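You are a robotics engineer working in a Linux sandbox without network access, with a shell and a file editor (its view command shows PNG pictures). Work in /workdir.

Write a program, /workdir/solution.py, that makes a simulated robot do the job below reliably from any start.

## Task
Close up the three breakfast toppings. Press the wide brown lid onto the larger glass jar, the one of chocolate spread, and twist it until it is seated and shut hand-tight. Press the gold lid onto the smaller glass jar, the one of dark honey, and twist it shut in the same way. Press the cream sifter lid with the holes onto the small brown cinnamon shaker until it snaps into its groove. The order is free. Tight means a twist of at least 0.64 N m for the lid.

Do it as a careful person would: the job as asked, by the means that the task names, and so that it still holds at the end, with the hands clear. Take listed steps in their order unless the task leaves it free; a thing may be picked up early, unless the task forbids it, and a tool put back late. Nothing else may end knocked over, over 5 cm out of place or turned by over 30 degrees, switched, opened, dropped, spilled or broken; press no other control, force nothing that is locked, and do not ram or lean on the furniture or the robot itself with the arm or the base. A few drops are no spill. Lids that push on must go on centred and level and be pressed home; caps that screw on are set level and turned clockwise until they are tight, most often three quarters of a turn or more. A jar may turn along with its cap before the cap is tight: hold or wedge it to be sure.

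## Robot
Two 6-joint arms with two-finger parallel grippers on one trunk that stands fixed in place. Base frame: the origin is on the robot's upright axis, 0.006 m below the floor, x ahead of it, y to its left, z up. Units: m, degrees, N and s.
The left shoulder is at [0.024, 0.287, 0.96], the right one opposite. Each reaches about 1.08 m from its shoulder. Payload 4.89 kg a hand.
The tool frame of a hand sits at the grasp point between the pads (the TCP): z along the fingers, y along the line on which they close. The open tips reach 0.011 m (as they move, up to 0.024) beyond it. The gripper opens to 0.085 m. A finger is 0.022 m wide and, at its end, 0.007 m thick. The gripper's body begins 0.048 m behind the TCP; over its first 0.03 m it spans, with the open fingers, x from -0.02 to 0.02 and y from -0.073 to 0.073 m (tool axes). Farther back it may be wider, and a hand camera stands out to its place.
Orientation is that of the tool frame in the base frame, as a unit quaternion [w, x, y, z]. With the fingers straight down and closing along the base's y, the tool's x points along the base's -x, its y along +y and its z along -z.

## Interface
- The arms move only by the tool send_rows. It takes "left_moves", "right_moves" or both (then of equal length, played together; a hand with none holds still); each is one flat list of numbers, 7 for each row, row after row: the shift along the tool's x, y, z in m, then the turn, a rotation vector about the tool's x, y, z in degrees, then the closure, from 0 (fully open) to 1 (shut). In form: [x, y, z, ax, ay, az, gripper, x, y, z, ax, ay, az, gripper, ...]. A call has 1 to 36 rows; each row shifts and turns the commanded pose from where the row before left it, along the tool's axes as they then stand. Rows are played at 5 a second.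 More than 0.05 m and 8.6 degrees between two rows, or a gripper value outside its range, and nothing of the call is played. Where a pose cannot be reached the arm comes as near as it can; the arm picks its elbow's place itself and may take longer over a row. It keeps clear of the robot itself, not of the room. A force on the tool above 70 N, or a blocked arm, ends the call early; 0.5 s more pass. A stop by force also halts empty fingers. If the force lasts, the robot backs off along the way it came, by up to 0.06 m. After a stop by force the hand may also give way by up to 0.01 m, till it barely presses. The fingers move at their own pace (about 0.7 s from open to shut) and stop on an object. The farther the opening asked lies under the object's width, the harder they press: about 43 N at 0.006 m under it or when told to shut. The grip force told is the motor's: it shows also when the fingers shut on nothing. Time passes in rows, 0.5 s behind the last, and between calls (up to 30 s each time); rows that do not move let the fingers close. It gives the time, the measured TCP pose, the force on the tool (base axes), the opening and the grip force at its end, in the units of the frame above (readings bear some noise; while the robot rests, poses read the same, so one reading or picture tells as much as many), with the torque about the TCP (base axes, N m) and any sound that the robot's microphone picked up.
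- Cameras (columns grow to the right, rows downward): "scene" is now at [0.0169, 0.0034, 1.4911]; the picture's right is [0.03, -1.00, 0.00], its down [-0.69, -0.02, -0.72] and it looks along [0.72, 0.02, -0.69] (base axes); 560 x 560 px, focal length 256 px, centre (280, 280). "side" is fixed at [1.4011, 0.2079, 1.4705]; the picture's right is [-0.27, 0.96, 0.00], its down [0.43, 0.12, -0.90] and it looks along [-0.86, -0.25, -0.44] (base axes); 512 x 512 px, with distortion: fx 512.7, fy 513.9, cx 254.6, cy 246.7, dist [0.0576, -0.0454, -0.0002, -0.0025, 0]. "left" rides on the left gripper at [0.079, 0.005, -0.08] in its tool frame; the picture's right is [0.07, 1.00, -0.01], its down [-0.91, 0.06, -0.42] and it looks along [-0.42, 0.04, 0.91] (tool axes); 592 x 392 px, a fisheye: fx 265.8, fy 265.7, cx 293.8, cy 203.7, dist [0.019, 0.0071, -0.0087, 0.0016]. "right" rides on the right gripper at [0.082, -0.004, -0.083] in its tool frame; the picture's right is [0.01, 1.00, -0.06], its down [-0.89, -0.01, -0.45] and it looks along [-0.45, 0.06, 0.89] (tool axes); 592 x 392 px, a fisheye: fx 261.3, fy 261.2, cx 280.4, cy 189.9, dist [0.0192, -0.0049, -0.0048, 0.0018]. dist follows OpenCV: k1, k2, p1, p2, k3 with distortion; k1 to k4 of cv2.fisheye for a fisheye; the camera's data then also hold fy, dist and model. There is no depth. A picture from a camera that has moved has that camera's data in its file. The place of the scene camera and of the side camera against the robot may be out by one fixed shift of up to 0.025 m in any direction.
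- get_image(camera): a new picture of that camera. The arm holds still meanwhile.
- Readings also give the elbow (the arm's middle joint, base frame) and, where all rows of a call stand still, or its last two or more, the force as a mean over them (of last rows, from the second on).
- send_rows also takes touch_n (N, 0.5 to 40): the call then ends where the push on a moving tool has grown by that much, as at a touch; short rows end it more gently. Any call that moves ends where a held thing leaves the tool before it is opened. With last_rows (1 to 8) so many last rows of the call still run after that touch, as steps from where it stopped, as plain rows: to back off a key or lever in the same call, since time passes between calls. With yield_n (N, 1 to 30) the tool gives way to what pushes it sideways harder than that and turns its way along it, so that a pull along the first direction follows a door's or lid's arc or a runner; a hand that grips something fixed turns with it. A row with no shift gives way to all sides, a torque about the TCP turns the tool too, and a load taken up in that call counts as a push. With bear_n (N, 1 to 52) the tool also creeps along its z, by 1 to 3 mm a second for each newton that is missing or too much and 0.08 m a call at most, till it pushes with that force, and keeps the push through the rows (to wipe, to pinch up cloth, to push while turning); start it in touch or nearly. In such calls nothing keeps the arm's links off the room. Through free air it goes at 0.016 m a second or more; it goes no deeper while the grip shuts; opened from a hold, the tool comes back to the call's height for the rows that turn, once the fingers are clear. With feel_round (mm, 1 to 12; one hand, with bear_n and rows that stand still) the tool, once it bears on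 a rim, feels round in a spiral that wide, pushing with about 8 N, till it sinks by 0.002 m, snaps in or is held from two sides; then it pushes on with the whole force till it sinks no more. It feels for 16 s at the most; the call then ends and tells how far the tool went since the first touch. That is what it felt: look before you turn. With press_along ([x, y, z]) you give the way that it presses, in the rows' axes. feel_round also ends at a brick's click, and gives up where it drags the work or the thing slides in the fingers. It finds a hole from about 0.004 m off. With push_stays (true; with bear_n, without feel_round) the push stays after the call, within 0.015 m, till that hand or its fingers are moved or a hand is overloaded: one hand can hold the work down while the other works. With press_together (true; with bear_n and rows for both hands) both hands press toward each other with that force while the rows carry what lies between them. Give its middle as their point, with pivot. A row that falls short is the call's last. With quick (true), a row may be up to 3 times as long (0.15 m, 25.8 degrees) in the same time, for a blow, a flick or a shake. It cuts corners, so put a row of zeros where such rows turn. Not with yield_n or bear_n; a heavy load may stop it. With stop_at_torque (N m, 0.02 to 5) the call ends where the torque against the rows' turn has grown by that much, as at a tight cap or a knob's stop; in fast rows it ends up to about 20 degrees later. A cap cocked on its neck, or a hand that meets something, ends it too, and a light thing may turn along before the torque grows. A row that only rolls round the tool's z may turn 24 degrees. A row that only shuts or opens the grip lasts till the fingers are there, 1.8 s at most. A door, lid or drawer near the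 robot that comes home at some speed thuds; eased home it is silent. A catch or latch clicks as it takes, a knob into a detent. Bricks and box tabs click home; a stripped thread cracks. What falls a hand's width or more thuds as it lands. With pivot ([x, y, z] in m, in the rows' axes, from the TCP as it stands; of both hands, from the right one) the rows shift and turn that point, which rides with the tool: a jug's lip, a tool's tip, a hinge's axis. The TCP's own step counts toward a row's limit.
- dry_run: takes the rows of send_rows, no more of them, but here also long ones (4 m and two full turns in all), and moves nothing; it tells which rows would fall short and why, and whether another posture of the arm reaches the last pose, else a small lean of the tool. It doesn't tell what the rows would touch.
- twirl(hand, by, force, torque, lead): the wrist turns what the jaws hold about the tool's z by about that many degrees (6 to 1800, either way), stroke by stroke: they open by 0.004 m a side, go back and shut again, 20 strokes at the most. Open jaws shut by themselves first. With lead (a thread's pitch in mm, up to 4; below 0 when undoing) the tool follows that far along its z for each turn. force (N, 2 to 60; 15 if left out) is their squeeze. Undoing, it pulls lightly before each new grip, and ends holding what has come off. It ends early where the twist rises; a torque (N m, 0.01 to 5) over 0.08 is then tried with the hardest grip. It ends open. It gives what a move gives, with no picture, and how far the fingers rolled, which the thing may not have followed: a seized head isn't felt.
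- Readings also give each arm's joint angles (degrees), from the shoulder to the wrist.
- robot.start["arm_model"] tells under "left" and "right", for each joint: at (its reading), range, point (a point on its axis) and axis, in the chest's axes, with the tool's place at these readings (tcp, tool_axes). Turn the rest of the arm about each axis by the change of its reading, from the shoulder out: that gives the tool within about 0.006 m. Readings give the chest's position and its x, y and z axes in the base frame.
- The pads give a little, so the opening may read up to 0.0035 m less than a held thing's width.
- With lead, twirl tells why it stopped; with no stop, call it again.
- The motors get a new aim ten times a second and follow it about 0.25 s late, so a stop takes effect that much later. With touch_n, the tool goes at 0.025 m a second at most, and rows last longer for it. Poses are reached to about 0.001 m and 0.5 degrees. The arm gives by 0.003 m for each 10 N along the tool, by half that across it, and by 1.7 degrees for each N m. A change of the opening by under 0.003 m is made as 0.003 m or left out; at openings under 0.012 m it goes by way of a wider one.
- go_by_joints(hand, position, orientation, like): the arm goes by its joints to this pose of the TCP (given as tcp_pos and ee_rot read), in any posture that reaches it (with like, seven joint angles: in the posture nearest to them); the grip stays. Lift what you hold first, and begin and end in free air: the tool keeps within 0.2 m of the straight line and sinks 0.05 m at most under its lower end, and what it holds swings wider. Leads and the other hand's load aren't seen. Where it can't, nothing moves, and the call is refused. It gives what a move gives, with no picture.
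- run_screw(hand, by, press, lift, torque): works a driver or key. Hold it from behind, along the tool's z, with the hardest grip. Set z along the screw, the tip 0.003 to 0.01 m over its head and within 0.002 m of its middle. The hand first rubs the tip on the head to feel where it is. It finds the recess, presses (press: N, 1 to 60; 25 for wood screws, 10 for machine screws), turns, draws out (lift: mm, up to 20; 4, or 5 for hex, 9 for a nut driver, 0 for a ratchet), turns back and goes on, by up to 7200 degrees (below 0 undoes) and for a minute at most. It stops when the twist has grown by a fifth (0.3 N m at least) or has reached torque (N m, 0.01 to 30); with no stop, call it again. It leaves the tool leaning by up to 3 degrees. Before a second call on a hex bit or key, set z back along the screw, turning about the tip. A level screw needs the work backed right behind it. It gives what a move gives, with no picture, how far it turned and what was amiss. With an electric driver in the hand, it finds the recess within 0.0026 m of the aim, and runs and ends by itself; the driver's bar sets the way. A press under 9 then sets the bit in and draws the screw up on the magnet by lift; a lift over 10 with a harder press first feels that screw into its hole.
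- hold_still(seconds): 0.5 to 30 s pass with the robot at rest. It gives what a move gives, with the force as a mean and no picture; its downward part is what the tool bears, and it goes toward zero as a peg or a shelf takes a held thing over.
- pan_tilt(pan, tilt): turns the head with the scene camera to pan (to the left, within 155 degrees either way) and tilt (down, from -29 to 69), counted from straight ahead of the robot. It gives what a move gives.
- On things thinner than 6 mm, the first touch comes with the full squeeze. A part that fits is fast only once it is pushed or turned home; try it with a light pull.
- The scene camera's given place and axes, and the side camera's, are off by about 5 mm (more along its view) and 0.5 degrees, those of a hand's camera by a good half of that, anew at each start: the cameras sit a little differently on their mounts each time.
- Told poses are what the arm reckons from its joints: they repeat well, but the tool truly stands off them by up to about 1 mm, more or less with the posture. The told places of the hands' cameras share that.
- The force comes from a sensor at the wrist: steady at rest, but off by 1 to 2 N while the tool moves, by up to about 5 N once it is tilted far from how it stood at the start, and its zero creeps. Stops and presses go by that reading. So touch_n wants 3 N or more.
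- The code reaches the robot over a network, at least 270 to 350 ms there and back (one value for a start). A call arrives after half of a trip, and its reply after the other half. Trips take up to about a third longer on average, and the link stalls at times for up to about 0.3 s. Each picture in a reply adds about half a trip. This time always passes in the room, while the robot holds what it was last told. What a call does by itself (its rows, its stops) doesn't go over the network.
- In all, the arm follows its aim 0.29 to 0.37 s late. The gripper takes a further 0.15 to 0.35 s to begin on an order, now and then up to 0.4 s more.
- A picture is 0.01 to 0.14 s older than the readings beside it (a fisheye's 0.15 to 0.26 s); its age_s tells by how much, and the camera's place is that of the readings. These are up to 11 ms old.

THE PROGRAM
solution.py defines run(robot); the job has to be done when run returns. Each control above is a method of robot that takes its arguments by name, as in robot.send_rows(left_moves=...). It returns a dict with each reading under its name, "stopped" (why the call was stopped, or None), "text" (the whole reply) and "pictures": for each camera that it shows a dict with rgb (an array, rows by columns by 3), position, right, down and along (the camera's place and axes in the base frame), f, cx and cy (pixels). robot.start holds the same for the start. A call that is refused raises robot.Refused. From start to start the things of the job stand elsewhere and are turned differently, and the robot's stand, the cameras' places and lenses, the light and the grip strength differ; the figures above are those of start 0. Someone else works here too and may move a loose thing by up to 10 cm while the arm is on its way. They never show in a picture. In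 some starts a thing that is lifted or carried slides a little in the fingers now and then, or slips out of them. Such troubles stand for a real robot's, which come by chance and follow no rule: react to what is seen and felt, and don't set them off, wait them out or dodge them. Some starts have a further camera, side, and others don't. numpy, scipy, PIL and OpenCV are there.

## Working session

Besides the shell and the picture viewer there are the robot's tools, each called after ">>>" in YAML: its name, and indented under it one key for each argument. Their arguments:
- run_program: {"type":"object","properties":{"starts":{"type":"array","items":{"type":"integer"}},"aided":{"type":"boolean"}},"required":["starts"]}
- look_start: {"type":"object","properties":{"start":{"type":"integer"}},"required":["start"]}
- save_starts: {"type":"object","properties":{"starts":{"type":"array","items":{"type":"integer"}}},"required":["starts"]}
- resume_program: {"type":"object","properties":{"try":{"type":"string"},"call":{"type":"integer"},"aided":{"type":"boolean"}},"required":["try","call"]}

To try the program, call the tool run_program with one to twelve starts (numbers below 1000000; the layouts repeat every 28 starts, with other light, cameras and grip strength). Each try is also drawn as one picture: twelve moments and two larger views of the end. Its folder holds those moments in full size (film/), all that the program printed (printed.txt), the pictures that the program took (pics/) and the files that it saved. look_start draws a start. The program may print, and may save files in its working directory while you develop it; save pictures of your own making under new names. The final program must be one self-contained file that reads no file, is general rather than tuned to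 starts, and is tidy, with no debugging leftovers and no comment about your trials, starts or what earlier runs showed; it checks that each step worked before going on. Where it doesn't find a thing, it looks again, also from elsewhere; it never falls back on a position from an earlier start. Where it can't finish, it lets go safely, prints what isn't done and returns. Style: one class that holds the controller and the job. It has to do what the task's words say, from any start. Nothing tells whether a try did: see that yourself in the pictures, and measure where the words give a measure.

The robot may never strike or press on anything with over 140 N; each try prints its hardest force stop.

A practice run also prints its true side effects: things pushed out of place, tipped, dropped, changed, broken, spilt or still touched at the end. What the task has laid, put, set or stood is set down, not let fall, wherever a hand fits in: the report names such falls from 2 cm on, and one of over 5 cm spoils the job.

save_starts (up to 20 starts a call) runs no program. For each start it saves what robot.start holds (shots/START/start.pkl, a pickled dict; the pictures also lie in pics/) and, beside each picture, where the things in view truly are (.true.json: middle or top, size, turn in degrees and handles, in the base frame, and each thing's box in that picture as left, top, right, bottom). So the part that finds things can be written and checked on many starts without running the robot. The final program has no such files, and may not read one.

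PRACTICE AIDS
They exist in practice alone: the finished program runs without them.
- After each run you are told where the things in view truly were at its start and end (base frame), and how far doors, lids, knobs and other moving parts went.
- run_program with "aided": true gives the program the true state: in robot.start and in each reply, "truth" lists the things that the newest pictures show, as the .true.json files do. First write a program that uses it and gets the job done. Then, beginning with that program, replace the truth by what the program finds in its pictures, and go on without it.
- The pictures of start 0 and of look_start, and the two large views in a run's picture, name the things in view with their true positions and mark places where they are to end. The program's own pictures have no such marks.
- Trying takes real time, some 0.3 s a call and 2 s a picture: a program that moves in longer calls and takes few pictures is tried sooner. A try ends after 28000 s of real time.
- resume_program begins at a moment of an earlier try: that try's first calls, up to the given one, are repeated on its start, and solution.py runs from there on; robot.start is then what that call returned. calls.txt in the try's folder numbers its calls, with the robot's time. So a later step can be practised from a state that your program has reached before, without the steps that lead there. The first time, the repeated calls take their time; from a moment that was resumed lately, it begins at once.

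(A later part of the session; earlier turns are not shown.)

```bash
cd /workdir/dev && wc -l p*.py && cat p4_job.py
```

```text
  260 p1_cam.py
  146 p2_map.py
  154 p3_find.py
  828 p4_job.py
   29 p9_log.py
    5 pics.py
   28 prof.py
 1450 total
from p3_find import *  # dev


# ---------------------------------------------------------------- the robot and the job

FIRST_OUTLOOKS = [(0.48, -0.22), (0.58, -0.32), (0.5, -0.42)]
# x, y, height, heading, outward lean: together these views cover the counter from many sides
OUTLOOKS = {
    "left": [(0.52, 0.14, 0.17, 70, 0), (0.48, 0.30, 0.21, 0, 0), (0.49, 0.42, 0.22, -70, 0),
             (0.62, 0.29, 0.20, -80, 0), (0.70, 0.14, 0.19, -150, 20)],
    "right": [(0.52, -0.33, 0.20, 0, 0), (0.60, -0.08, 0.17, -50, 0), (0.76, 0.0, 0.20, 15, 10),
              (0.78, -0.46, 0.20, 40, 0), (0.72, -0.32, 0.17, 70, 0), (0.58, -0.27, 0.20, 110, 0),
              (0.83, -0.2, 0.19, 135, 15), (0.85, 0.0, 0.19, 165, 35)]}
MIDDLE_HEADINGS = {"left": -10.0, "right": 15.0}
LOOKING_FRAMES = {"left": top_frame(70.0), "right": top_frame(-120.0)}
LOOKING_HEIGHTS = {"left": 0.185, "right": 0.16}
GLARE_HEADING = -128.0
TRAVEL_HEIGHT = 0.16
OVER_HOLDING_HAND = 0.22
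MOST_STRETCH = 0.80
MOST_ROLL = 170.0
FINGER_PLAY = 0.014
WIDTH_PLAY = 0.0075
GRIP_OVER_BAND = 0.026
HALF_STROKE = 32.0
TIGHT_TWIST = 0.95
ATTEMPTS = 3


class Breakfast:
    """Drives both arms and closes the three toppings. A step that fails raises RuntimeError."""

    def __init__(self, robot):
        self.robot = robot
        self.reading = robot.start
        self.shoulders = {hand: np.add(robot.start["chest position"], robot.start["arm_model"][hand]["point"][0])
                          for hand in HANDS}
        self.closure = dict.fromkeys(HANDS, 0.0)
        self.left_is_sideways = False
        self.mounts = dict.fromkeys(HANDS, np.zeros(6))
        self.level = min(self.position(hand)[2] for hand in HANDS) - 0.24
        self.counter = np.ones(MAP_PLACES.shape[:2], bool)
        self.free = None
        self.clutter = None
        self.eyes = {}
        self.close_views = []
        self.shaker, *self.jars = self.vessels = job_things()
        self.things = [vessel.lid for vessel in self.vessels] + list(self.vessels)
        self.way_out = None
        self.loads = {}
        self.sounds = []

    # ------------------------------------------------------------ readings

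    def call(self, control, **arguments):
        self.reading = getattr(self.robot, control)(**arguments)
        self.sounds.append(str(self.reading.get("heard", "")))
        return self.reading["stopped"]

    def position(self, hand):
        return np.array(self.reading[f"{hand}_tcp_pos"], float)

    def height(self, hand):
        return self.position(hand)[2] - self.level

    def frame(self, hand):
        return Rotation.from_quat(np.roll(self.reading[f"{hand}_ee_rot"], -1)).as_matrix()

    def unwound(self, hand, heading):
        """The same heading within the wrist's range."""
        return near_angle(heading, 135.0 if hand == "left" and self.left_is_sideways else MIDDLE_HEADINGS[hand])

    def heading(self, hand):
        return self.unwound(hand, swing_and_heading(self.frame(hand))[1])

    def gap(self, hand):
        return self.reading[f"{hand}_finger_gap"]

    def moment(self, hand):
        return np.array(self.reading[f"{hand}_moment"], float)

    def twist(self):
        return self.moment("right")[2]

    def heard(self, word):
        return any(word in sound for sound in self.sounds)

    def at(self, place, height):
        """The point at a height over a place of the counter."""
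        return np.array([place[0], place[1], self.level + height])

    # ------------------------------------------------------------ moving

    def play(self, hand, steps, **options):
        """Plays steps (shift and turn) with the hand's closure; tells why they were stopped."""
        for first in range(0, len(steps), 36):
            rows = [float(value) for step in steps[first:first + 36] for value in (*step, self.closure[hand])]
            stopped = self.call("send_rows", **{f"{hand}_moves": rows}, **options)
            if stopped:
                return stopped
        return None

    def stay(self, hand, rows, **options):
        return self.play(hand, np.zeros((rows, 6)), **options)

    def nudge(self, hand, *shifts, **options):
        """Plays small shifts that are given in the base's axes."""
        return self.play(hand, [np.r_[shift @ self.frame(hand), 0.0, 0.0, 0.0] for shift in shifts], **options)

    def roll(self, angles, **options):
        """Turns the right hand clockwise about its fingers, by an angle in each row."""
        return self.play("right", [[0.0, 0.0, 0.0, 0.0, 0.0, angle] for angle in angles], **options)

    def steps_through(self, hand, positions, frame, pace):
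        """Steps through positions; the frame is reached at the first, within the wrist's range."""
        def unfolded(position, axes):
            swing, heading = swing_and_heading(axes)
            return np.r_[position, swing, self.unwound(hand, heading)]

        axes = self.frame(hand)
        pose = unfolded(self.position(hand), axes)
        steps = []
        for goal in [unfolded(position, axes if frame is None else frame) for position in positions]:
            change = goal - pose
            count = int(np.ceil(max(np.linalg.norm(change[:3]) / pace,
                                    (np.linalg.norm(change[3:6]) + abs(change[6])) / 8.4, 1)))
            for _ in range(count):
                pose = pose + change / count
                following = turned(pose[3:6]) @ top_frame(pose[6])
                steps.append(np.r_[axes.T @ change[:3] / count, turn_between(axes, following)])
                axes = following
        return steps

    def move(self, hand, *positions, frame=None, pace=0.04):
        """Moves through free air and checks that the hand got there."""
        stopped = self.play(hand, self.steps_through(hand, positions, frame, pace) + [np.zeros(6)])
        if stopped or np.linalg.norm(self.position(hand) - positions[-1]) > 0.01:
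            raise RuntimeError(f"the {hand} hand fell short: {stopped or 'out of reach'}")

    def feel(self, hand, position, frame=None, pace=0.005, force=5.0):
        """Moves slowly and tells whether the hand touched something on the way."""
        return bool(self.play(hand, self.steps_through(hand, [position], frame, pace), touch_n=force))

    def rise(self, hand, height, pace=0.03):
        if self.height(hand) < height - 0.005:
            self.move(hand, self.at(self.position(hand), height), pace=pace)

    def travel(self, hand, position, frame):
        """Goes to a high pose, over the things on the counter."""
        self.rise(hand, min(TRAVEL_HEIGHT, position[2] - self.level))
        self.move(hand, position, frame=frame)

    def rest(self, hand):
        """Takes a hand out of the other's way."""
        if hand == "right":
            position, frame = self.at((0.52, -0.5), 0.24), top_frame(np.clip(self.heading(hand), 0, 135))
        else:
            position = self.at((0.55, 0.4), 0.3)
            frame = side_frame(5.0) if self.left_is_sideways else top_frame(np.clip(self.heading(hand), -90, 0))
        if np.linalg.norm(self.position(hand) - position) > 0.02:
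            self.travel(hand, position, frame)

    def bring_in(self, hand, sideways=False):
        """Rests the other hand; the left arm takes its posture for work from above or from the side."""
        self.rest("left" if hand == "right" else "right")
        if hand == "left" and sideways != self.left_is_sideways:
            postures = [(self.at((0.5, 0.25), 0.3), top_frame(0.0), [0, 0, 0, 85, 80, 90, 0]),
                        (self.at((0.57, 0.25), 0.3), side_frame(-30.0), [0, 0, 0, 90, -15, -60, -15])]
            self.travel(hand, *postures[not sideways][:2])
            position, frame, joints = postures[sideways]
            quaternion = np.roll(Rotation.from_matrix(frame).as_quat(), 1)
            self.call("go_by_joints", hand=hand, position=position.tolist(), orientation=quaternion.tolist(),
                      like=joints)
            self.left_is_sideways = sideways

    def open(self, hand, gap=FULL_GAP):
        self.closure[hand] = max(0.0, 1.0 - gap / FULL_GAP)
        self.stay(hand, 1)

    def shut(self, hand, thing):
        """Grips a thing and checks its width."""
        self.closure[hand] = 1.0
        self.stay(hand, 2)
        if abs(self.gap(hand) - thing.width) > WIDTH_PLAY:
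            width = self.gap(hand)
            self.open(hand)
            raise RuntimeError(f"the fingers shut to {width:.3f} m on the {thing.name}")

    # ------------------------------------------------------------ reach and room

    def arm_plane(self, hand, positions, frame):
        """The heading of the arm's plane, and the wrist's distance and height in it."""
        wrist = positions - 0.242 * frame[:, 2] - self.shoulders[hand]
        distance = np.maximum(np.hypot(wrist[..., 0], wrist[..., 1]), 0.14)
        aside = np.arcsin(0.134 / distance) * np.sign(self.shoulders[hand][1])
        return np.degrees(np.arctan2(wrist[..., 1], wrist[..., 0]) + aside), distance * np.cos(aside), wrist[..., 2]

    def reaches(self, hand, positions, frame, most=MOST_STRETCH):
        """Whether the arm reaches poses with its elbow still bent and its wrist within range."""
        heading, distance, height = self.arm_plane(hand, positions, frame)
        slope = np.arctan2(frame[2, 2], toward(heading) @ frame[:, 2])
        sideways = frame[2, 2] > -0.3
        link = -0.1 if sideways else 0.1
        stretch = np.hypot(distance + link * np.sin(slope), height - link * np.cos(slope))
        roll = near_angle(swing_and_heading(frame)[1], MIDDLE_HEADINGS[hand]) - heading
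        return (stretch > 0.22) & (stretch < most) & (sideways | (np.abs(roll) < MOST_ROLL))

    def last_heading(self, position, frame):
        """The farthest that the right wrist turns anticlockwise near a pose."""
        return float(self.arm_plane("right", position, frame)[0]) + MOST_ROLL

    def standing(self, *but):
        """The job's things that are known to stand on the counter, but for some."""
        but += tuple(load.lid for load in self.loads.values())
        return [thing for thing in self.things
                if thing.place is not None and not any(thing is other for other in but)]

    def room_field(self, *ignored, slack=0.0):
        """The distance from the clutter, shrunk by a slack, and from the job's things but the ignored."""
        field = self.clutter + slack
        for thing in self.standing(*ignored):
            aside = np.linalg.norm(MAP_PLACES - thing.place, axis=-1, keepdims=True) - thing.radius
            over = MAP_Z - thing.base - thing.looks.circles[:, 1].max()
            inside = np.maximum(aside, over).clip(max=0)
            field = np.minimum(field, np.hypot(aside.clip(0), over.clip(0)) + inside)
        return field

    def jar_frames(self, hand, place):
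        """The frames, slanted where the arm needs it, in which a hand gets over a jar."""
        options = itertools.product((35.0, 45.0, 20.0, 0.0, 55.0), (160.0, 145.0, 175.0, 125.0))
        frames = [top_frame(heading, lean) for lean, heading in options]
        return [frame for frame in frames if self.reaches(hand, self.at(place, TRAVEL_HEIGHT), frame, 0.807)]

    def jar_hand(self, place):
        """The hand that looks at a jar: the right one, or the left one beyond its reach."""
        return "left" if place[1] < self.shoulders["left"][1] and not self.jar_frames("right", place) else "right"

    # ------------------------------------------------------------ looking

    def view_of(self, hand, picture):
        view = make_view(hand, picture, self.position(hand), self.frame(hand), self.gap(hand))
        correct_view(view, self.mounts[hand])
        return view

    def picture(self, hand):
        reply = self.robot.get_image(camera=hand)
        self.sounds.append(str(reply.get("heard", "")))
        return self.view_of(hand, reply["pictures"][hand])

    def look(self, hand):
        view = self.picture(hand)
        add_tint(view, self.level)
        return view

    def look_round(self, hand, higher=0.0):
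        """Views of the hand's side of the counter."""
        self.bring_in(hand)
        views = []
        for x, y, height, heading, lean in OUTLOOKS[hand]:
            position = self.at((x, y), height + higher)
< truncated lines 289-564 >
...f.height(hand) + load.lid.overlap + 0.01), load.view.tool)
                self.move(hand, home + 0.025 * UP, pace=0.02)
            self.feel(hand, home - 0.005 * UP, pace=0.002, force=4.0)

    # ------------------------------------------------------------ the shaker

    def grip_over_band(self, shaker):
        """Shifts the grip up the sifter lid, so that the fingertips can press on its wide band."""
        height = shaker.height - self.depth("left", shaker) + GRIP_OVER_BAND
        self.open("left", shaker.lid.width + FINGER_PLAY)
        self.nudge("left", (height - self.height("left")) * UP, 0 * UP)
        self.shut("left", shaker.lid)

    def close_shaker(self, shaker):
        """Presses the sifter lid onto the shaker till it snaps."""
        if not self.lid_lies_on("left", shaker):
            self.find("left", shaker)
        self.set_lid_on("left", shaker)
        self.grip_over_band(shaker)
        for force in (25.0, 40.0, 52.0):
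            if not self.heard("snap"):
                self.stay("left", 6, bear_n=force)
                print("|f", force, end=" ")  # dbg
        if not self.heard("snap"):
            self.nudge("left", *[-0.001 * UP] * 3)
        self.ease_off("left")
        print("|end", round((shaker.height + GRIP_OVER_BAND - self.height("left")) * 1000, 1), end=" ")  # dbg
        if not self.heard("snap"):
            del self.loads["left"]
            raise RuntimeError("the sifter lid did not snap in")
        shaker.shut = True
        self.leave_lid("left", shaker)

    # ------------------------------------------------------------ the jars

    def find_jars(self, jar):
        """Measures anew where a jar and its loose lid stand, and the other two if they are to be seen."""
        for thing in [each.lid for each in self.jars if not each.lid_on] + self.jars:
            try:
                self.find("right", thing)
            except RuntimeError:
                if thing is jar or thing is jar.lid:
                    raise

    def holding_costs(self, jar, spots, field):
        """For each spot, the cost and the left hand's heading of the best way to work on a jar there."""
        headings = np.arange(-85.0, -10.0, 10.0)
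        costs = []
        for heading in headings:
            side, top = side_frame(heading), top_frame(heading + 180.0)
            grips = spots + jar.grip * UP
            rooms = [hand_room(field, grips - back * side[:, 2], side) for back in (0.0, 0.035, 0.07)]
            rooms += [hand_room(field, spots + (jar.height + 0.004) * UP, top_frame(heading + 180.0 + turn))
                      for turn in (-HALF_STROKE, 0.0, HALF_STROKE)]
            room = np.min(rooms, axis=0)
            lifted = spots + self.level * UP
            possible = ((room > 0.012) & self.reaches("left", lifted + jar.grip * UP, side, 0.808)
                        & self.reaches("right", lifted + TRAVEL_HEIGHT * UP, top)
                        & self.reaches("right", lifted + OVER_HOLDING_HAND * UP - 0.082 * top[:, 0], top, 0.81))
            cost = 4.0 * (0.025 - room).clip(0) + 0.0003 * abs(heading + 45.0)
            costs.append(np.where(possible, cost, np.inf))
        return np.min(costs, axis=0), headings[np.argmin(costs, axis=0)]

    def carrying_costs(self, hand, jar, spots, field, frame):
        """The cost of carrying a jar low over the counter from the middle spot to each other one."""
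        grips = spots + jar.top_grip * UP
        floor = np.minimum(field[..., 0], ndimage.distance_transform_edt(self.free, MAP_CELL) + 0.01)
        room = np.minimum(look_up(floor, spots) - jar.radius, hand_room(field, grips, frame))
        middle = (len(spots) // 2,) * 2
        passable = ((room > min(0.012, room[middle] - 0.002))
                    & self.reaches(hand, spots + (self.level + TRAVEL_HEIGHT) * UP, frame))
        costs = way_costs(np.where(passable, 0.01 + (0.03 - room).clip(0), np.inf), middle)
        return costs, 10.0 * max(0.0, 0.02 - hand_room(field, grips[middle], frame))

    def spots_round(self, jar):
        offsets = np.arange(-42, 43) * 0.01
        return level_grid(*(jar.place[:, None] + offsets), 0.0)

    def crowding_costs(self, jar):
        """For each spot round a jar, the cost of standing it there, near lids that are still to be taken."""
        spots = self.spots_round(jar)[..., :2]
        costs = np.zeros(spots.shape[:2])
        for lid in self.standing(*self.vessels):
            distances = np.linalg.norm(spots - lid.place, axis=-1)
            costs += np.where(distances > 0.1, 6.0 * (0.135 - distances).clip(0), np.inf)
        return costs

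    def plan_carry(self, jar, goal_costs, *ignored):
        """The cheapest carry of a jar to one of the spots round it, each with its own cost, or None."""
        spots, field = self.spots_round(jar), self.room_field(jar, *ignored)
        plans = []
        for hand, handicap in (("right", 0.0), ("left", 0.2)):
            for frame in self.jar_frames(hand, jar.place):
                costs, gripping = self.carrying_costs(hand, jar, spots, field, frame)
                totals = costs + goal_costs + gripping + handicap + 0.004 * len(plans)
                goal = np.unravel_index(totals.argmin(), totals.shape)
                if np.isfinite(totals[goal]):
                    way = [spots[cell][:2].astype(float) for cell in cheapest_way(costs, goal)]
                    plans.append(SimpleNamespace(cost=totals[goal], hand=hand, frame=frame, goal=goal, way=way))
        return min(plans, key=lambda plan: plan.cost, default=None)

    def plan_work(self, jar, *ignored):
        """The carry to a spot where both hands can work on a jar, with the left hand's heading, or None."""
        costs, headings = self.holding_costs(jar, self.spots_round(jar), self.room_field(jar, jar.lid, *ignored))
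        middle = (len(costs) // 2,) * 2
        if np.isfinite(costs[middle]):
            return SimpleNamespace(cost=0.0, way=[jar.place], heading=headings[middle])
        plan = self.plan_carry(jar, 2.0 * ndimage.maximum_filter(costs, 3) + self.crowding_costs(jar), *ignored)
        if plan:
            plan.heading = headings[plan.goal]
        return plan

    def plan_parking(self, other, jar):
        """The carry that takes the other jar out of the way of the work on a jar, or None."""
        work = self.plan_work(jar, other)
        if not work or other.place is None:
            return None
        needed = work.way + [work.way[-1] - back * toward(work.heading)[:2] for back in (0.06, 0.12, 0.18)]
        distances = np.linalg.norm(self.spots_round(other)[..., None, :2] - np.array(needed), axis=-1).min(-1)
        costs = np.where(distances > 0.11, 5.0 * (0.145 - distances).clip(0), np.inf)
        return self.plan_carry(other, costs + self.crowding_costs(other))

    def carry_jar(self, jar, plan):
        """Carries a jar, gripped from above, just clear of the counter."""
        hand, frame, held, grip = plan.hand, plan.frame, jar, jar.top_grip
        print("|carry", hand[0], jar.name[:3], len(plan.way), end=" ")  # dbg
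        if jar.shut:
            held = jar.lid
            grip = jar.height - held.overlap - tip_reach(held.width) * frame[2, 2] + 0.011 * frame[2, 0]
        self.bring_in(hand)
        self.travel(hand, self.at(jar.place, TRAVEL_HEIGHT), frame)
        self.confirm(hand, jar, 0.008)
        self.move(hand, self.at(jar.place, jar.height + 0.036), frame=frame)
        if self.feel(hand, self.at(jar.place, grip), frame, force=4.0):
            raise RuntimeError(f"the fingers met the top of the {jar.name}")
        self.shut(hand, held)
        self.look(hand)  # dbg
        if jar.home is None:
            jar.home = jar.place
        try:
            self.move(hand, self.at(jar.place, grip + 0.006), pace=0.003)
            self.move(hand, *[self.at(place, grip + 0.006) for place in plan.way[1:]], frame=frame, pace=0.015)
            self.look(hand)  # dbg
        finally:
            jar.place = self.position(hand)[:2]
            self.feel(hand, self.at(jar.place, grip - 0.001), pace=0.0015, force=3.0)
            self.open(hand)
            self.rise(hand, TRAVEL_HEIGHT, pace=0.015)
        self.confirm(hand, jar, 0.008)

    def bring_to_work(self, jar):
        """Sees to it that both hands can work on a jar, and chooses the left hand's heading."""
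        other = next(each for each in self.jars if each is not jar)
        plan = self.plan_work(jar)
        parking = None if plan else self.plan_parking(other, jar)
        if parking and len(parking.way) > 1:
            self.carry_jar(other, parking)
            plan = self.plan_work(jar)
        if not plan:
            raise RuntimeError(f"there is no room to hold the {jar.name}")
        if len(plan.way) > 1:
            self.carry_jar(jar, plan)
        jar.heading = plan.heading

    def put_back(self, jar):
        """Carries a jar back to where it stood; a long way may take one leg for each hand."""
        for _ in range(2):
            self.find_jars(jar)
            plan = self.plan_carry(jar, 10.0 * np.linalg.norm(self.spots_round(jar)[..., :2] - jar.home, axis=-1))
            if plan and len(plan.way) > 1:
                self.carry_jar(jar, plan)
            if np.linalg.norm(jar.place - jar.home) < 0.03:
                jar.home = None
                return
        raise RuntimeError(f"the way back is barred for the {jar.name}")

    def hold_jar(self, jar):
        """Grips a jar from the side with the left hand while the right camera watches it."""
        side, top = side_frame(jar.heading), top_frame(jar.heading + 180.0)

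        def grip(back):
            return self.at(jar.place, jar.grip) - back * side[:, 2]

        self.bring_in("left", sideways=True)
        self.travel("left", self.at(grip(0.07), 0.19), side)
        self.move("left", self.at(grip(0.07), 0.14), frame=side)
        if self.feel("left", grip(0.07), side):
            raise RuntimeError(f"the left hand met something beside the {jar.name}")
        self.move("right", self.camera_over("right", jar.place, OVER_HOLDING_HAND, top), frame=top)
        self.confirm("right", jar, 0.01)
        self.way_out = grip(0.07)
        self.move("left", grip(0.055), frame=side)
        if self.feel("left", grip(0.003), side):
            raise RuntimeError(f"the left hand met the {jar.name} too early")
        self.shut("left", jar)
        self.confirm("right", jar, 0.01)

    def release_jar(self):
        self.open("left")
        if self.way_out is not None:
            self.move("left", self.way_out, pace=0.015)
            self.way_out = None

    def tighten(self, jar):
        """Presses on the held jar's lid and turns it clockwise, stroke by stroke, till it is tight."""
        lid, middle = jar.lid, jar.heading + 180.0
        centre = self.at(jar.place, jar.height - lid.overlap + lid.grip + 0.002)
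        first, last = min(middle + HALF_STROKE, self.last_heading(centre, top_frame(0.0))), middle - HALF_STROKE
        self.move("right", self.at(jar.place, 0.2) * 0.7 + 0.3 * self.position("right"), centre + 0.035 * UP,
                  frame=top_frame(middle), pace=0.025)
        if self.feel("right", centre, top_frame(middle)):
            raise RuntimeError(f"the fingers met the top of the {lid.name}")
        snug = False
        for _ in range(20):
            self.move("right", centre, frame=top_frame(first))
            zero = self.twist()
            self.shut("right", lid)
            if not snug:
                count = int((first - last) / (6.0 if jar.turn + first - last < 240.0 else 2.0)) + 1
                snug = bool(self.roll([0.0, 0.0] + [(first - last) / count] * count, bear_n=12.0, stop_at_torque=0.35))
            while snug and self.heading("right") > last and self.twist() - zero < TIGHT_TWIST:
                self.roll([1.5])
            jar.turn += first - self.heading("right")
            twist = self.twist() - zero
            if twist > 0.2: print("|%.0f:%.2f" % (jar.turn, twist), end=" ")  # dbg
            self.play("right", [[0, 0, -0.001, 0, 0, -twist]] * 2)
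            self.open("right", lid.width + FINGER_PLAY)
            if twist >= TIGHT_TWIST:
                jar.shut = True
                self.look("right")  # dbg
                self.look("left")  # dbg
                return
        raise RuntimeError(f"the {lid.name} does not get tight")

    def close_jar(self, jar):
        """Presses a jar's lid on and twists it tight."""
        if not self.lid_lies_on("right", jar):
            self.find_jars(jar)
            self.bring_to_work(jar)
        if not jar.lid_on:
            self.set_lid_on("right", jar)
            self.stay("right", 8, bear_n=12.0)
            self.ease_off("right")
            self.check_load("right")
            print("|pressed", round(self.depth("right", jar) * 1000, 1), end=" ")  # dbg
            if self.depth("right", jar) < 0.5 * jar.lid.overlap:
                raise RuntimeError(f"the {jar.lid.name} did not go onto the neck")
            self.leave_lid("right", jar)
            self.confirm("right", jar, 0.01)
        self.hold_jar(jar)
        self.tighten(jar)
        self.let_go()

    def let_go(self):
        """Sets down what the hands hold and takes them clear."""
        steps = [(self.put_down, "right"), (self.open, "right"), (self.rise, "right", TRAVEL_HEIGHT),
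                 (self.put_down, "left"), (self.release_jar,), (self.rest, "right"), (self.rest, "left")]
        for step, *arguments in steps:
            try:
                step(*arguments)
            except (RuntimeError, self.robot.Refused) as trouble:
                print(f"While letting go: {trouble}.")

    def attempt(self, step, *arguments):
        """Tells whether a step worked; if not, the hands are taken clear."""
        try:
            step(*arguments)
        except (RuntimeError, self.robot.Refused) as trouble:
            print(f"Setback: {trouble}.")
            self.let_go()
            return False
        return True

    def work_through(self, step, vessels):
        """Takes a step with each vessel, and comes back once to those with which it kept failing."""
        for _ in range(2):
            vessels = [vessel for vessel in vessels if not any(self.attempt(step, vessel) for _ in range(ATTEMPTS))]

    def run(self):
        if any(self.attempt(self.survey) for _ in range(2)):
            self.work_through(self.close_shaker, [self.shaker])
            self.work_through(self.close_jar, self.jars)
            self.work_through(self.put_back, [jar for jar in self.jars[::-1] if jar.home is not None])
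            self.let_go()
        for vessel in self.vessels:
            if not vessel.shut:
                print(f"Not done: the {vessel.name} is not shut.")
            if vessel.home is not None:
                print(f"Not done: the {vessel.name} is not back in its place.")


def run(robot):
    Breakfast(robot).run()
```

```bash
cd /workdir/dev && sed -n 255,570p p4_job.py
```

```text
    def look_round(self, hand, higher=0.0):
        """Views of the hand's side of the counter."""
        self.bring_in(hand)
        views = []
        for x, y, height, heading, lean in OUTLOOKS[hand]:
            position = self.at((x, y), height + higher)
            self.travel(hand, position, top_frame(heading, lean, heading_of(position - self.shoulders[hand])))
            views.append(self.look(hand))
        return views

    def camera_over(self, hand, place, height, frame):
        """The TCP position that puts the camera straight over a place."""
        return self.at(place - (frame @ self.eyes[hand])[:2], height)

    def unclaimed(self, thing, near=(0.0, 0.0), within=np.inf):
        """The cells of the map near a place where no other thing of the job stands."""
        cells = self.counter & (np.abs(MAP_Y) < 0.53) & (np.linalg.norm(MAP_PLACES - near, axis=-1) < within)
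        for other in self.standing(thing):
            cells &= np.linalg.norm(MAP_PLACES - other.place, axis=-1) > 0.05
        return cells

    def sightings(self, thing, view, near, base):
        """The outlines in a view that fit a thing whose foot is at some height near a place."""
        cells = self.unclaimed(thing, near, 0.14) if base == 0 else np.linalg.norm(MAP_PLACES - near, axis=-1) < 0.04
        guesses = candidates(thing.looks, [view], self.level + base, cells)
        if any(np.linalg.norm(guess - near) < 0.03 for guess in guesses):
            guesses.append(near)
        fits = [fit_outline(thing.looks, view, self.at(guess, base)) for guess in guesses]
        return [fit for fit in fits if fit.support > 0.45 and abs(fit.grow) < 0.003]

    def spot(self, thing, view, near):
        """The place at which a view shows a thing standing near a place, or None."""
        fits = self.sightings(thing, view, near, thing.base)
        fits.sort(key=lambda fit: 3.0 * np.linalg.norm(fit.foot[:2] - near) - fit.support)
        return fits[0].foot[:2] if fits else None

    def confirm(self, hand, thing, within):
        """Takes another look at a thing from where the hand is, to see that it is still there."""
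        before, seen = thing.place, self.spot(thing, self.look(hand), thing.place)
        if seen is not None:
            thing.place = seen
        if seen is None or np.linalg.norm(seen - before) > within:
            raise RuntimeError(f"the {thing.name} is no longer where it was")

    def look_down_on(self, hand, place, upright=True):
        """A view from over a place, with upright fingers if wished and within reach; or None."""
        height = LOOKING_HEIGHTS[hand]
        for frame in [LOOKING_FRAMES[hand]] * upright + self.jar_frames(hand, place):
            for position in (self.camera_over(hand, place, height, frame), self.at(place, height)):
                if self.reaches(hand, position, frame, 0.81):
                    self.bring_in(hand)
                    self.travel(hand, position, frame)
                    return self.look(hand)
        return None

    def close_look(self, hand, thing, guess):
        """Follows a guess till the camera stands straight over the thing; gives its place or None."""
        is_jar = any(thing is jar for jar in self.jars)
        for _ in range(3):
            view = self.look_down_on(self.jar_hand(guess) if is_jar else hand, guess, upright=not is_jar)
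            if view is None:
                return None
            place = self.spot(thing, view, guess)
            if place is not None and np.linalg.norm(place - guess) < 0.008:
                self.close_views.append(view)
                return place
            if place is None:
                nearby = self.unclaimed(thing, guess, 0.14)
                place = next(iter(candidates(thing.looks, [view], self.level, nearby)), guess)
                if np.linalg.norm(place - guess) < 0.015:
                    return None
            guess = place
        return None

    def guesses(self, thing, views):
        """Where a thing may stand: on the counter, with bare counter round it."""
        return candidates(thing.looks, views, self.level, self.unclaimed(thing) * island_weights(views, self.level))

    def find(self, hand, thing, views=None):
        """Measures where a thing stands now; where it isn't as expected, looks round for it."""
        def trials():
            if thing.place is not None:
                yield thing.place
            if views:
                yield from self.guesses(thing, views)
            yield from self.guesses(thing, self.look_round(hand, 0.02))

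        for guess in trials():
            place = self.close_look(hand, thing, guess)
            if place is not None:
                thing.place = place
                return
        raise RuntimeError(f"the {thing.name} is not to be seen")

    def touch_counter(self, hand, free):
        """The counter's height as the fingertips feel it on a bare spot."""
        room = np.minimum(ndimage.distance_transform_edt(free, MAP_CELL), 0.09)
        points = np.dstack([MAP_PLACES, np.full(free.shape, self.level + TRAVEL_HEIGHT)])
        merit = room * self.reaches(hand, points, top_frame(0.0), 0.72)
        merit -= 0.02 * np.linalg.norm(points - self.position(hand), axis=-1)
        place = MAP_PLACES[np.unravel_index(merit.argmax(), merit.shape)]
        field = self.room_field()
        frame = top_frame(max(range(165, -30, -15),
                              key=lambda heading: min(hand_room(field, np.r_[place, 0.011], top_frame(heading)), 0.04)))
        self.bring_in(hand)
        self.travel(hand, self.at(place, TRAVEL_HEIGHT), frame)
        self.move(hand, self.at(place, 0.03), frame=frame, pace=0.03)
        if not self.feel(hand, self.at(place, -0.005), frame, pace=0.0015, force=4.0):
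            raise RuntimeError("the counter is not where the cameras put it")
        level = self.position(hand)[2] - tip_reach(FULL_GAP)
        self.rise(hand, TRAVEL_HEIGHT)
        return level

    def survey(self):
        """Calibrates the hand cameras, measures the counter and maps what stands on it."""
        views = []
        for place in FIRST_OUTLOOKS:
            self.move("right", np.r_[place, self.robot.start["right_tcp_pos"][2]], frame=top_frame(0.0))
            views.append(self.picture("right"))
        self.level = rough_counter_height(views)
        views = self.look_round("left") + self.look_round("right")
        self.adopt_calibration(views, touched=False)
        weights = island_weights(views, self.level)
        for thing in self.things:
            thing.place = next(iter(candidates(thing.looks, views, self.level, self.unclaimed(thing) * weights)), None)
            if thing.looks.glass:
                self.find("right", thing, views)
        known = [(thing.place, thing.radius) for thing in self.standing()]
        self.counter, self.free, heights = clutter_map(views + self.close_views, self.level, known)
        self.clutter = distance_field(heights)
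        self.level = self.touch_counter("right", self.free & (self.room_field()[..., 0] > 0))
        self.adopt_calibration(views, touched=True)

    def adopt_calibration(self, views, touched):
        mounts, level, misfit = calibrate(views, self.level, touched)
        if misfit > 0.001:
            raise RuntimeError("the hand cameras do not agree on the counter")
        self.mounts, self.level = mounts, level
        self.eyes = {view.camera: view.tool.T @ (view.position - view.tcp) for view in views}

    # ------------------------------------------------------------ handling lids

    def plan_lid(self, hand, vessel):
        """The frame and height for taking a lid to its vessel by a short and low way, clear of things."""
        lid = vessel.lid
        with_vessel, without = self.room_field(lid), self.room_field(lid, vessel)
        solid = self.room_field(lid, vessel if lid.base else None, slack=0.02)
        low, gap = vessel.height + lid.grip + 0.013, min(lid.width + FINGER_PLAY, FULL_GAP)
        grip, seat = np.r_[lid.place, lid.base + lid.grip], np.r_[vessel.place, vessel.height - lid.overlap + lid.grip]
        plans = []
        for heading in range(-160, 171, 10):
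            frame = top_frame(heading)
            beside = self.camera_over(hand, vessel.place, low, frame)[:2]
            way = np.c_[np.r_[np.linspace(lid.place, beside, 12), np.linspace(beside, vessel.place, 6)], np.zeros(18)]
            reached = self.reaches(hand, way + (self.level + TRAVEL_HEIGHT) * UP, frame).all()
            if reached and hand_room(solid, grip, frame, gap) > 0.004:
                passing = np.minimum(hand_room(without, way + low * UP, frame, lid.width),
                                     look_up(without, way + vessel.height * UP) - lid.radius)
                rooms = np.array([hand_room(with_vessel, grip, frame, gap), hand_room(without, seat, frame, gap),
                                  passing.min(), look_up(with_vessel, way[:12]).min() - 0.01])
                cost = (0.025 - rooms).clip(0) @ [15.0, 8.0, 2.0, 4.0] + 100.0 * max(0.0, 0.008 - rooms[0])
                cost += np.linalg.norm(beside - lid.place) + 0.4 * closeness(heading, GLARE_HEADING)
                cost += 0.1 * closeness(heading, np.array(lid.tried)).sum()
                clear = passing.min() > min(0.01, passing[-1] - 0.003)
                plans.append((cost, heading, low if clear else TRAVEL_HEIGHT))
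        if not plans:
            raise RuntimeError(f"there is no room to take the {lid.name} to its place")
        _, heading, height = min(plans)
        lid.tried.append(heading)
        return top_frame(heading), height

    def pick_lid(self, hand, lid, frame):
        """Grips a lid and measures how it sits in the fingers."""
        self.closure[hand] = max(0.0, 1.0 - (lid.width + FINGER_PLAY) / FULL_GAP)
        self.travel(hand, self.at(lid.place, max(TRAVEL_HEIGHT, lid.base + 0.07)), frame)
        for within, height in ((0.012, lid.height + 0.035), (0.005, lid.grip)):
            self.confirm(hand, lid, within)
            if self.feel(hand, self.at(lid.place, lid.base + height), frame):
                raise RuntimeError(f"the hand met something beside the {lid.name}")
        before = self.position(hand)
        self.shut(hand, lid)
        view = self.look(hand)
        fit = fit_outline(lid.looks, view, self.at(view.tcp, lid.base))
        foot = view.tool.T @ (fit.foot - view.tcp)
        print("|picked", lid.name[:3], round(self.heading(hand)), round(fit.support, 2), end=" ")  # dbg
        pushed = np.linalg.norm((view.tcp - before) / [0.003, 0.003, 0.007]) > 1.0
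        if pushed or fit.support < 0.35 or np.linalg.norm(foot[:2]) > 0.004:
            raise RuntimeError(f"the {lid.name} sits badly in the fingers")
        self.loads[hand] = SimpleNamespace(lid=lid, view=view, gripped=fit.foot, foot=foot)

    def check_load(self, hand):
        """Measures how far the lid has slid along the fingers, and checks that it is still level."""
        load = self.loads[hand]
        view, top = load.view, load.gripped + load.lid.height * UP
        border = project(view, outline(load.lid.looks, load.gripped, view.position, 0.001))
        shifts = picture_slide(view, self.picture(hand), border)
        if np.abs(shifts).max() > 1: print("|slid", *shifts, end=" ")  # dbg
        if np.ptp(shifts) > 4 or self.gap(hand) < load.lid.width - WIDTH_PLAY:
            raise RuntimeError(f"the {load.lid.name} has turned in the fingers")
        rise = 0.001 * np.mean(shifts) / (project(view, top + 0.001 * UP) - project(view, top))[1]
        load.foot = view.tool.T @ (load.gripped + rise * UP - view.tcp)

    def depth(self, hand, vessel):
        """How far the held lid reaches under its vessel's rim."""
        return vessel.height - self.height(hand) - (self.frame(hand) @ self.loads[hand].foot)[2]

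    def lid_lies_on(self, hand, vessel):
        """Whether a lid that was taken before has come to lie on its vessel; if so, measures where."""
        lid = vessel.lid
        lid.base = 0.0
        if vessel.lid_on or not lid.tried or vessel.place is None:
            return False
        view = self.look_down_on(hand, vessel.place)
        fits = [fit for depth in (0.0, 0.8 * lid.overlap) if view
                for fit in self.sightings(lid, view, vessel.place, vessel.height - depth)]
        if fits:
            foot = min(fits, key=lambda fit: abs(fit.grow)).foot
            lid.place, lid.base = foot[:2], foot[2] - self.level
            print("|lies on", np.round(foot, 4), end=" ")  # dbg
        return bool(fits)

    def set_lid_on(self, hand, vessel):
        """Fetches a vessel's lid and lowers it, level and centred, over the rim."""
        lid = vessel.lid
        if not lid.base:
            self.find(hand, lid)
        frame, height = self.plan_lid(hand, vessel)
        self.pick_lid(hand, lid, frame)
        frame = self.loads[hand].view.tool
        self.move(hand, self.at(lid.place, height), self.camera_over(hand, vessel.place, height, frame), pace=0.02)
        if self.gap(hand) < lid.width - WIDTH_PLAY:
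            raise RuntimeError(f"the {lid.name} has left the fingers")
        self.confirm(hand, vessel, 0.015)
        over_rim = self.at(vessel.place, vessel.height + 0.011) - frame @ self.loads[hand].foot
        self.move(hand, self.at(over_rim, height), over_rim, frame=frame, pace=0.02)
        self.check_load(hand)
        self.sounds.clear()
        if not self.nudge(hand, *[-0.0015 * UP] * 26, touch_n=4.0):
            raise RuntimeError(f"the {vessel.name} is not under the lid")
        self.check_load(hand)
        print("|d", round(self.depth(hand, vessel) * 1000, 1), end=" ")  # dbg
        if self.depth(hand, vessel) < 0.45 * lid.overlap:
            self.tap_in(hand, vessel)

    def tap_in(self, hand, vessel):
        """Taps a lid that sits on the rim and steps toward the contact, till it drops over the rim."""
        rim, step = self.height(hand), np.zeros(3)
        for _ in range(14):
            self.nudge(hand, (rim + 0.002 - self.height(hand) + 0.003 * step.any()) * UP, 0 * UP, step, 0 * UP)
            unloaded = self.moment(hand)
            self.nudge(hand, *[(rim - 0.003 - self.height(hand)) / 3 * UP] * 3, 0 * UP, 0 * UP)
            step = np.cross(UP, self.moment(hand) - unloaded)
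            print("t", end="")  # dbg
            if self.height(hand) < rim - 0.0018 or self.heard("snap"):
                return
            rim = max(rim, self.height(hand))
            step *= 0.0008 / (np.linalg.norm(step) + 1e-9)
        raise RuntimeError(f"the {vessel.lid.name} does not go over the rim")

    def ease_off(self, hand):
        """Takes the push off the tool."""
        self.stay(hand, 5, bear_n=1.0)

    def leave_lid(self, hand, vessel):
        """Lets go of a lid that sits on its vessel, which from now on looks like that lid."""
        lid = self.loads.pop(hand).lid
        lid.place, vessel.lid_on = None, True
        vessel.looks = looks(lid.looks.circles + [0.0, vessel.height - lid.overlap], lid.looks.tints)
        self.open(hand, self.gap(hand) + FINGER_PLAY)
        self.rise(hand, TRAVEL_HEIGHT)
        self.closure[hand] = 0.0
        self.look(hand)  # dbg

    def put_down(self, hand):
        """Sets what a hand has picked up down where it came from."""
        load = self.loads.pop(hand, None)
        if load:
            self.stay(hand, 3)
        if load and self.gap(hand) > 0.001:
            home = load.view.tcp
            if np.linalg.norm((self.position(hand) - home)[:2]) > 0.01:
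                self.travel(hand, self.at(home, self.height(hand) + load.lid.overlap + 0.01), load.view.tool)
                self.move(hand, home + 0.025 * UP, pace=0.02)
            self.feel(hand, home - 0.005 * UP, pace=0.002, force=4.0)

    # ------------------------------------------------------------ the shaker

    def grip_over_band(self, shaker):
        """Shifts the grip up the sifter lid, so that the fingertips can press on its wide band."""
        height = shaker.height - self.depth("left", shaker) + GRIP_OVER_BAND
        self.open("left", shaker.lid.width + FINGER_PLAY)
        self.nudge("left", (height - self.height("left")) * UP, 0 * UP)
        self.shut("left", shaker.lid)

    def close_shaker(self, shaker):
        """Presses the sifter lid onto the shaker till it snaps."""
        if not self.lid_lies_on("left", shaker):
            self.find("left", shaker)
        self.set_lid_on("left", shaker)
        self.grip_over_band(shaker)
        for force in (25.0, 40.0, 52.0):
            if not self.heard("snap"):
                self.stay("left", 6, bear_n=force)
                print("|f", force, end=" ")  # dbg
        if not self.heard("snap"):
            self.nudge("left", *[-0.001 * UP] * 3)
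        self.ease_off("left")
        print("|end", round((shaker.height + GRIP_OVER_BAND - self.height("left")) * 1000, 1), end=" ")  # dbg
        if not self.heard("snap"):
            del self.loads["left"]
            raise RuntimeError("the sifter lid did not snap in")
        shaker.shut = True
        self.leave_lid("left", shaker)

    # ------------------------------------------------------------ the jars
```

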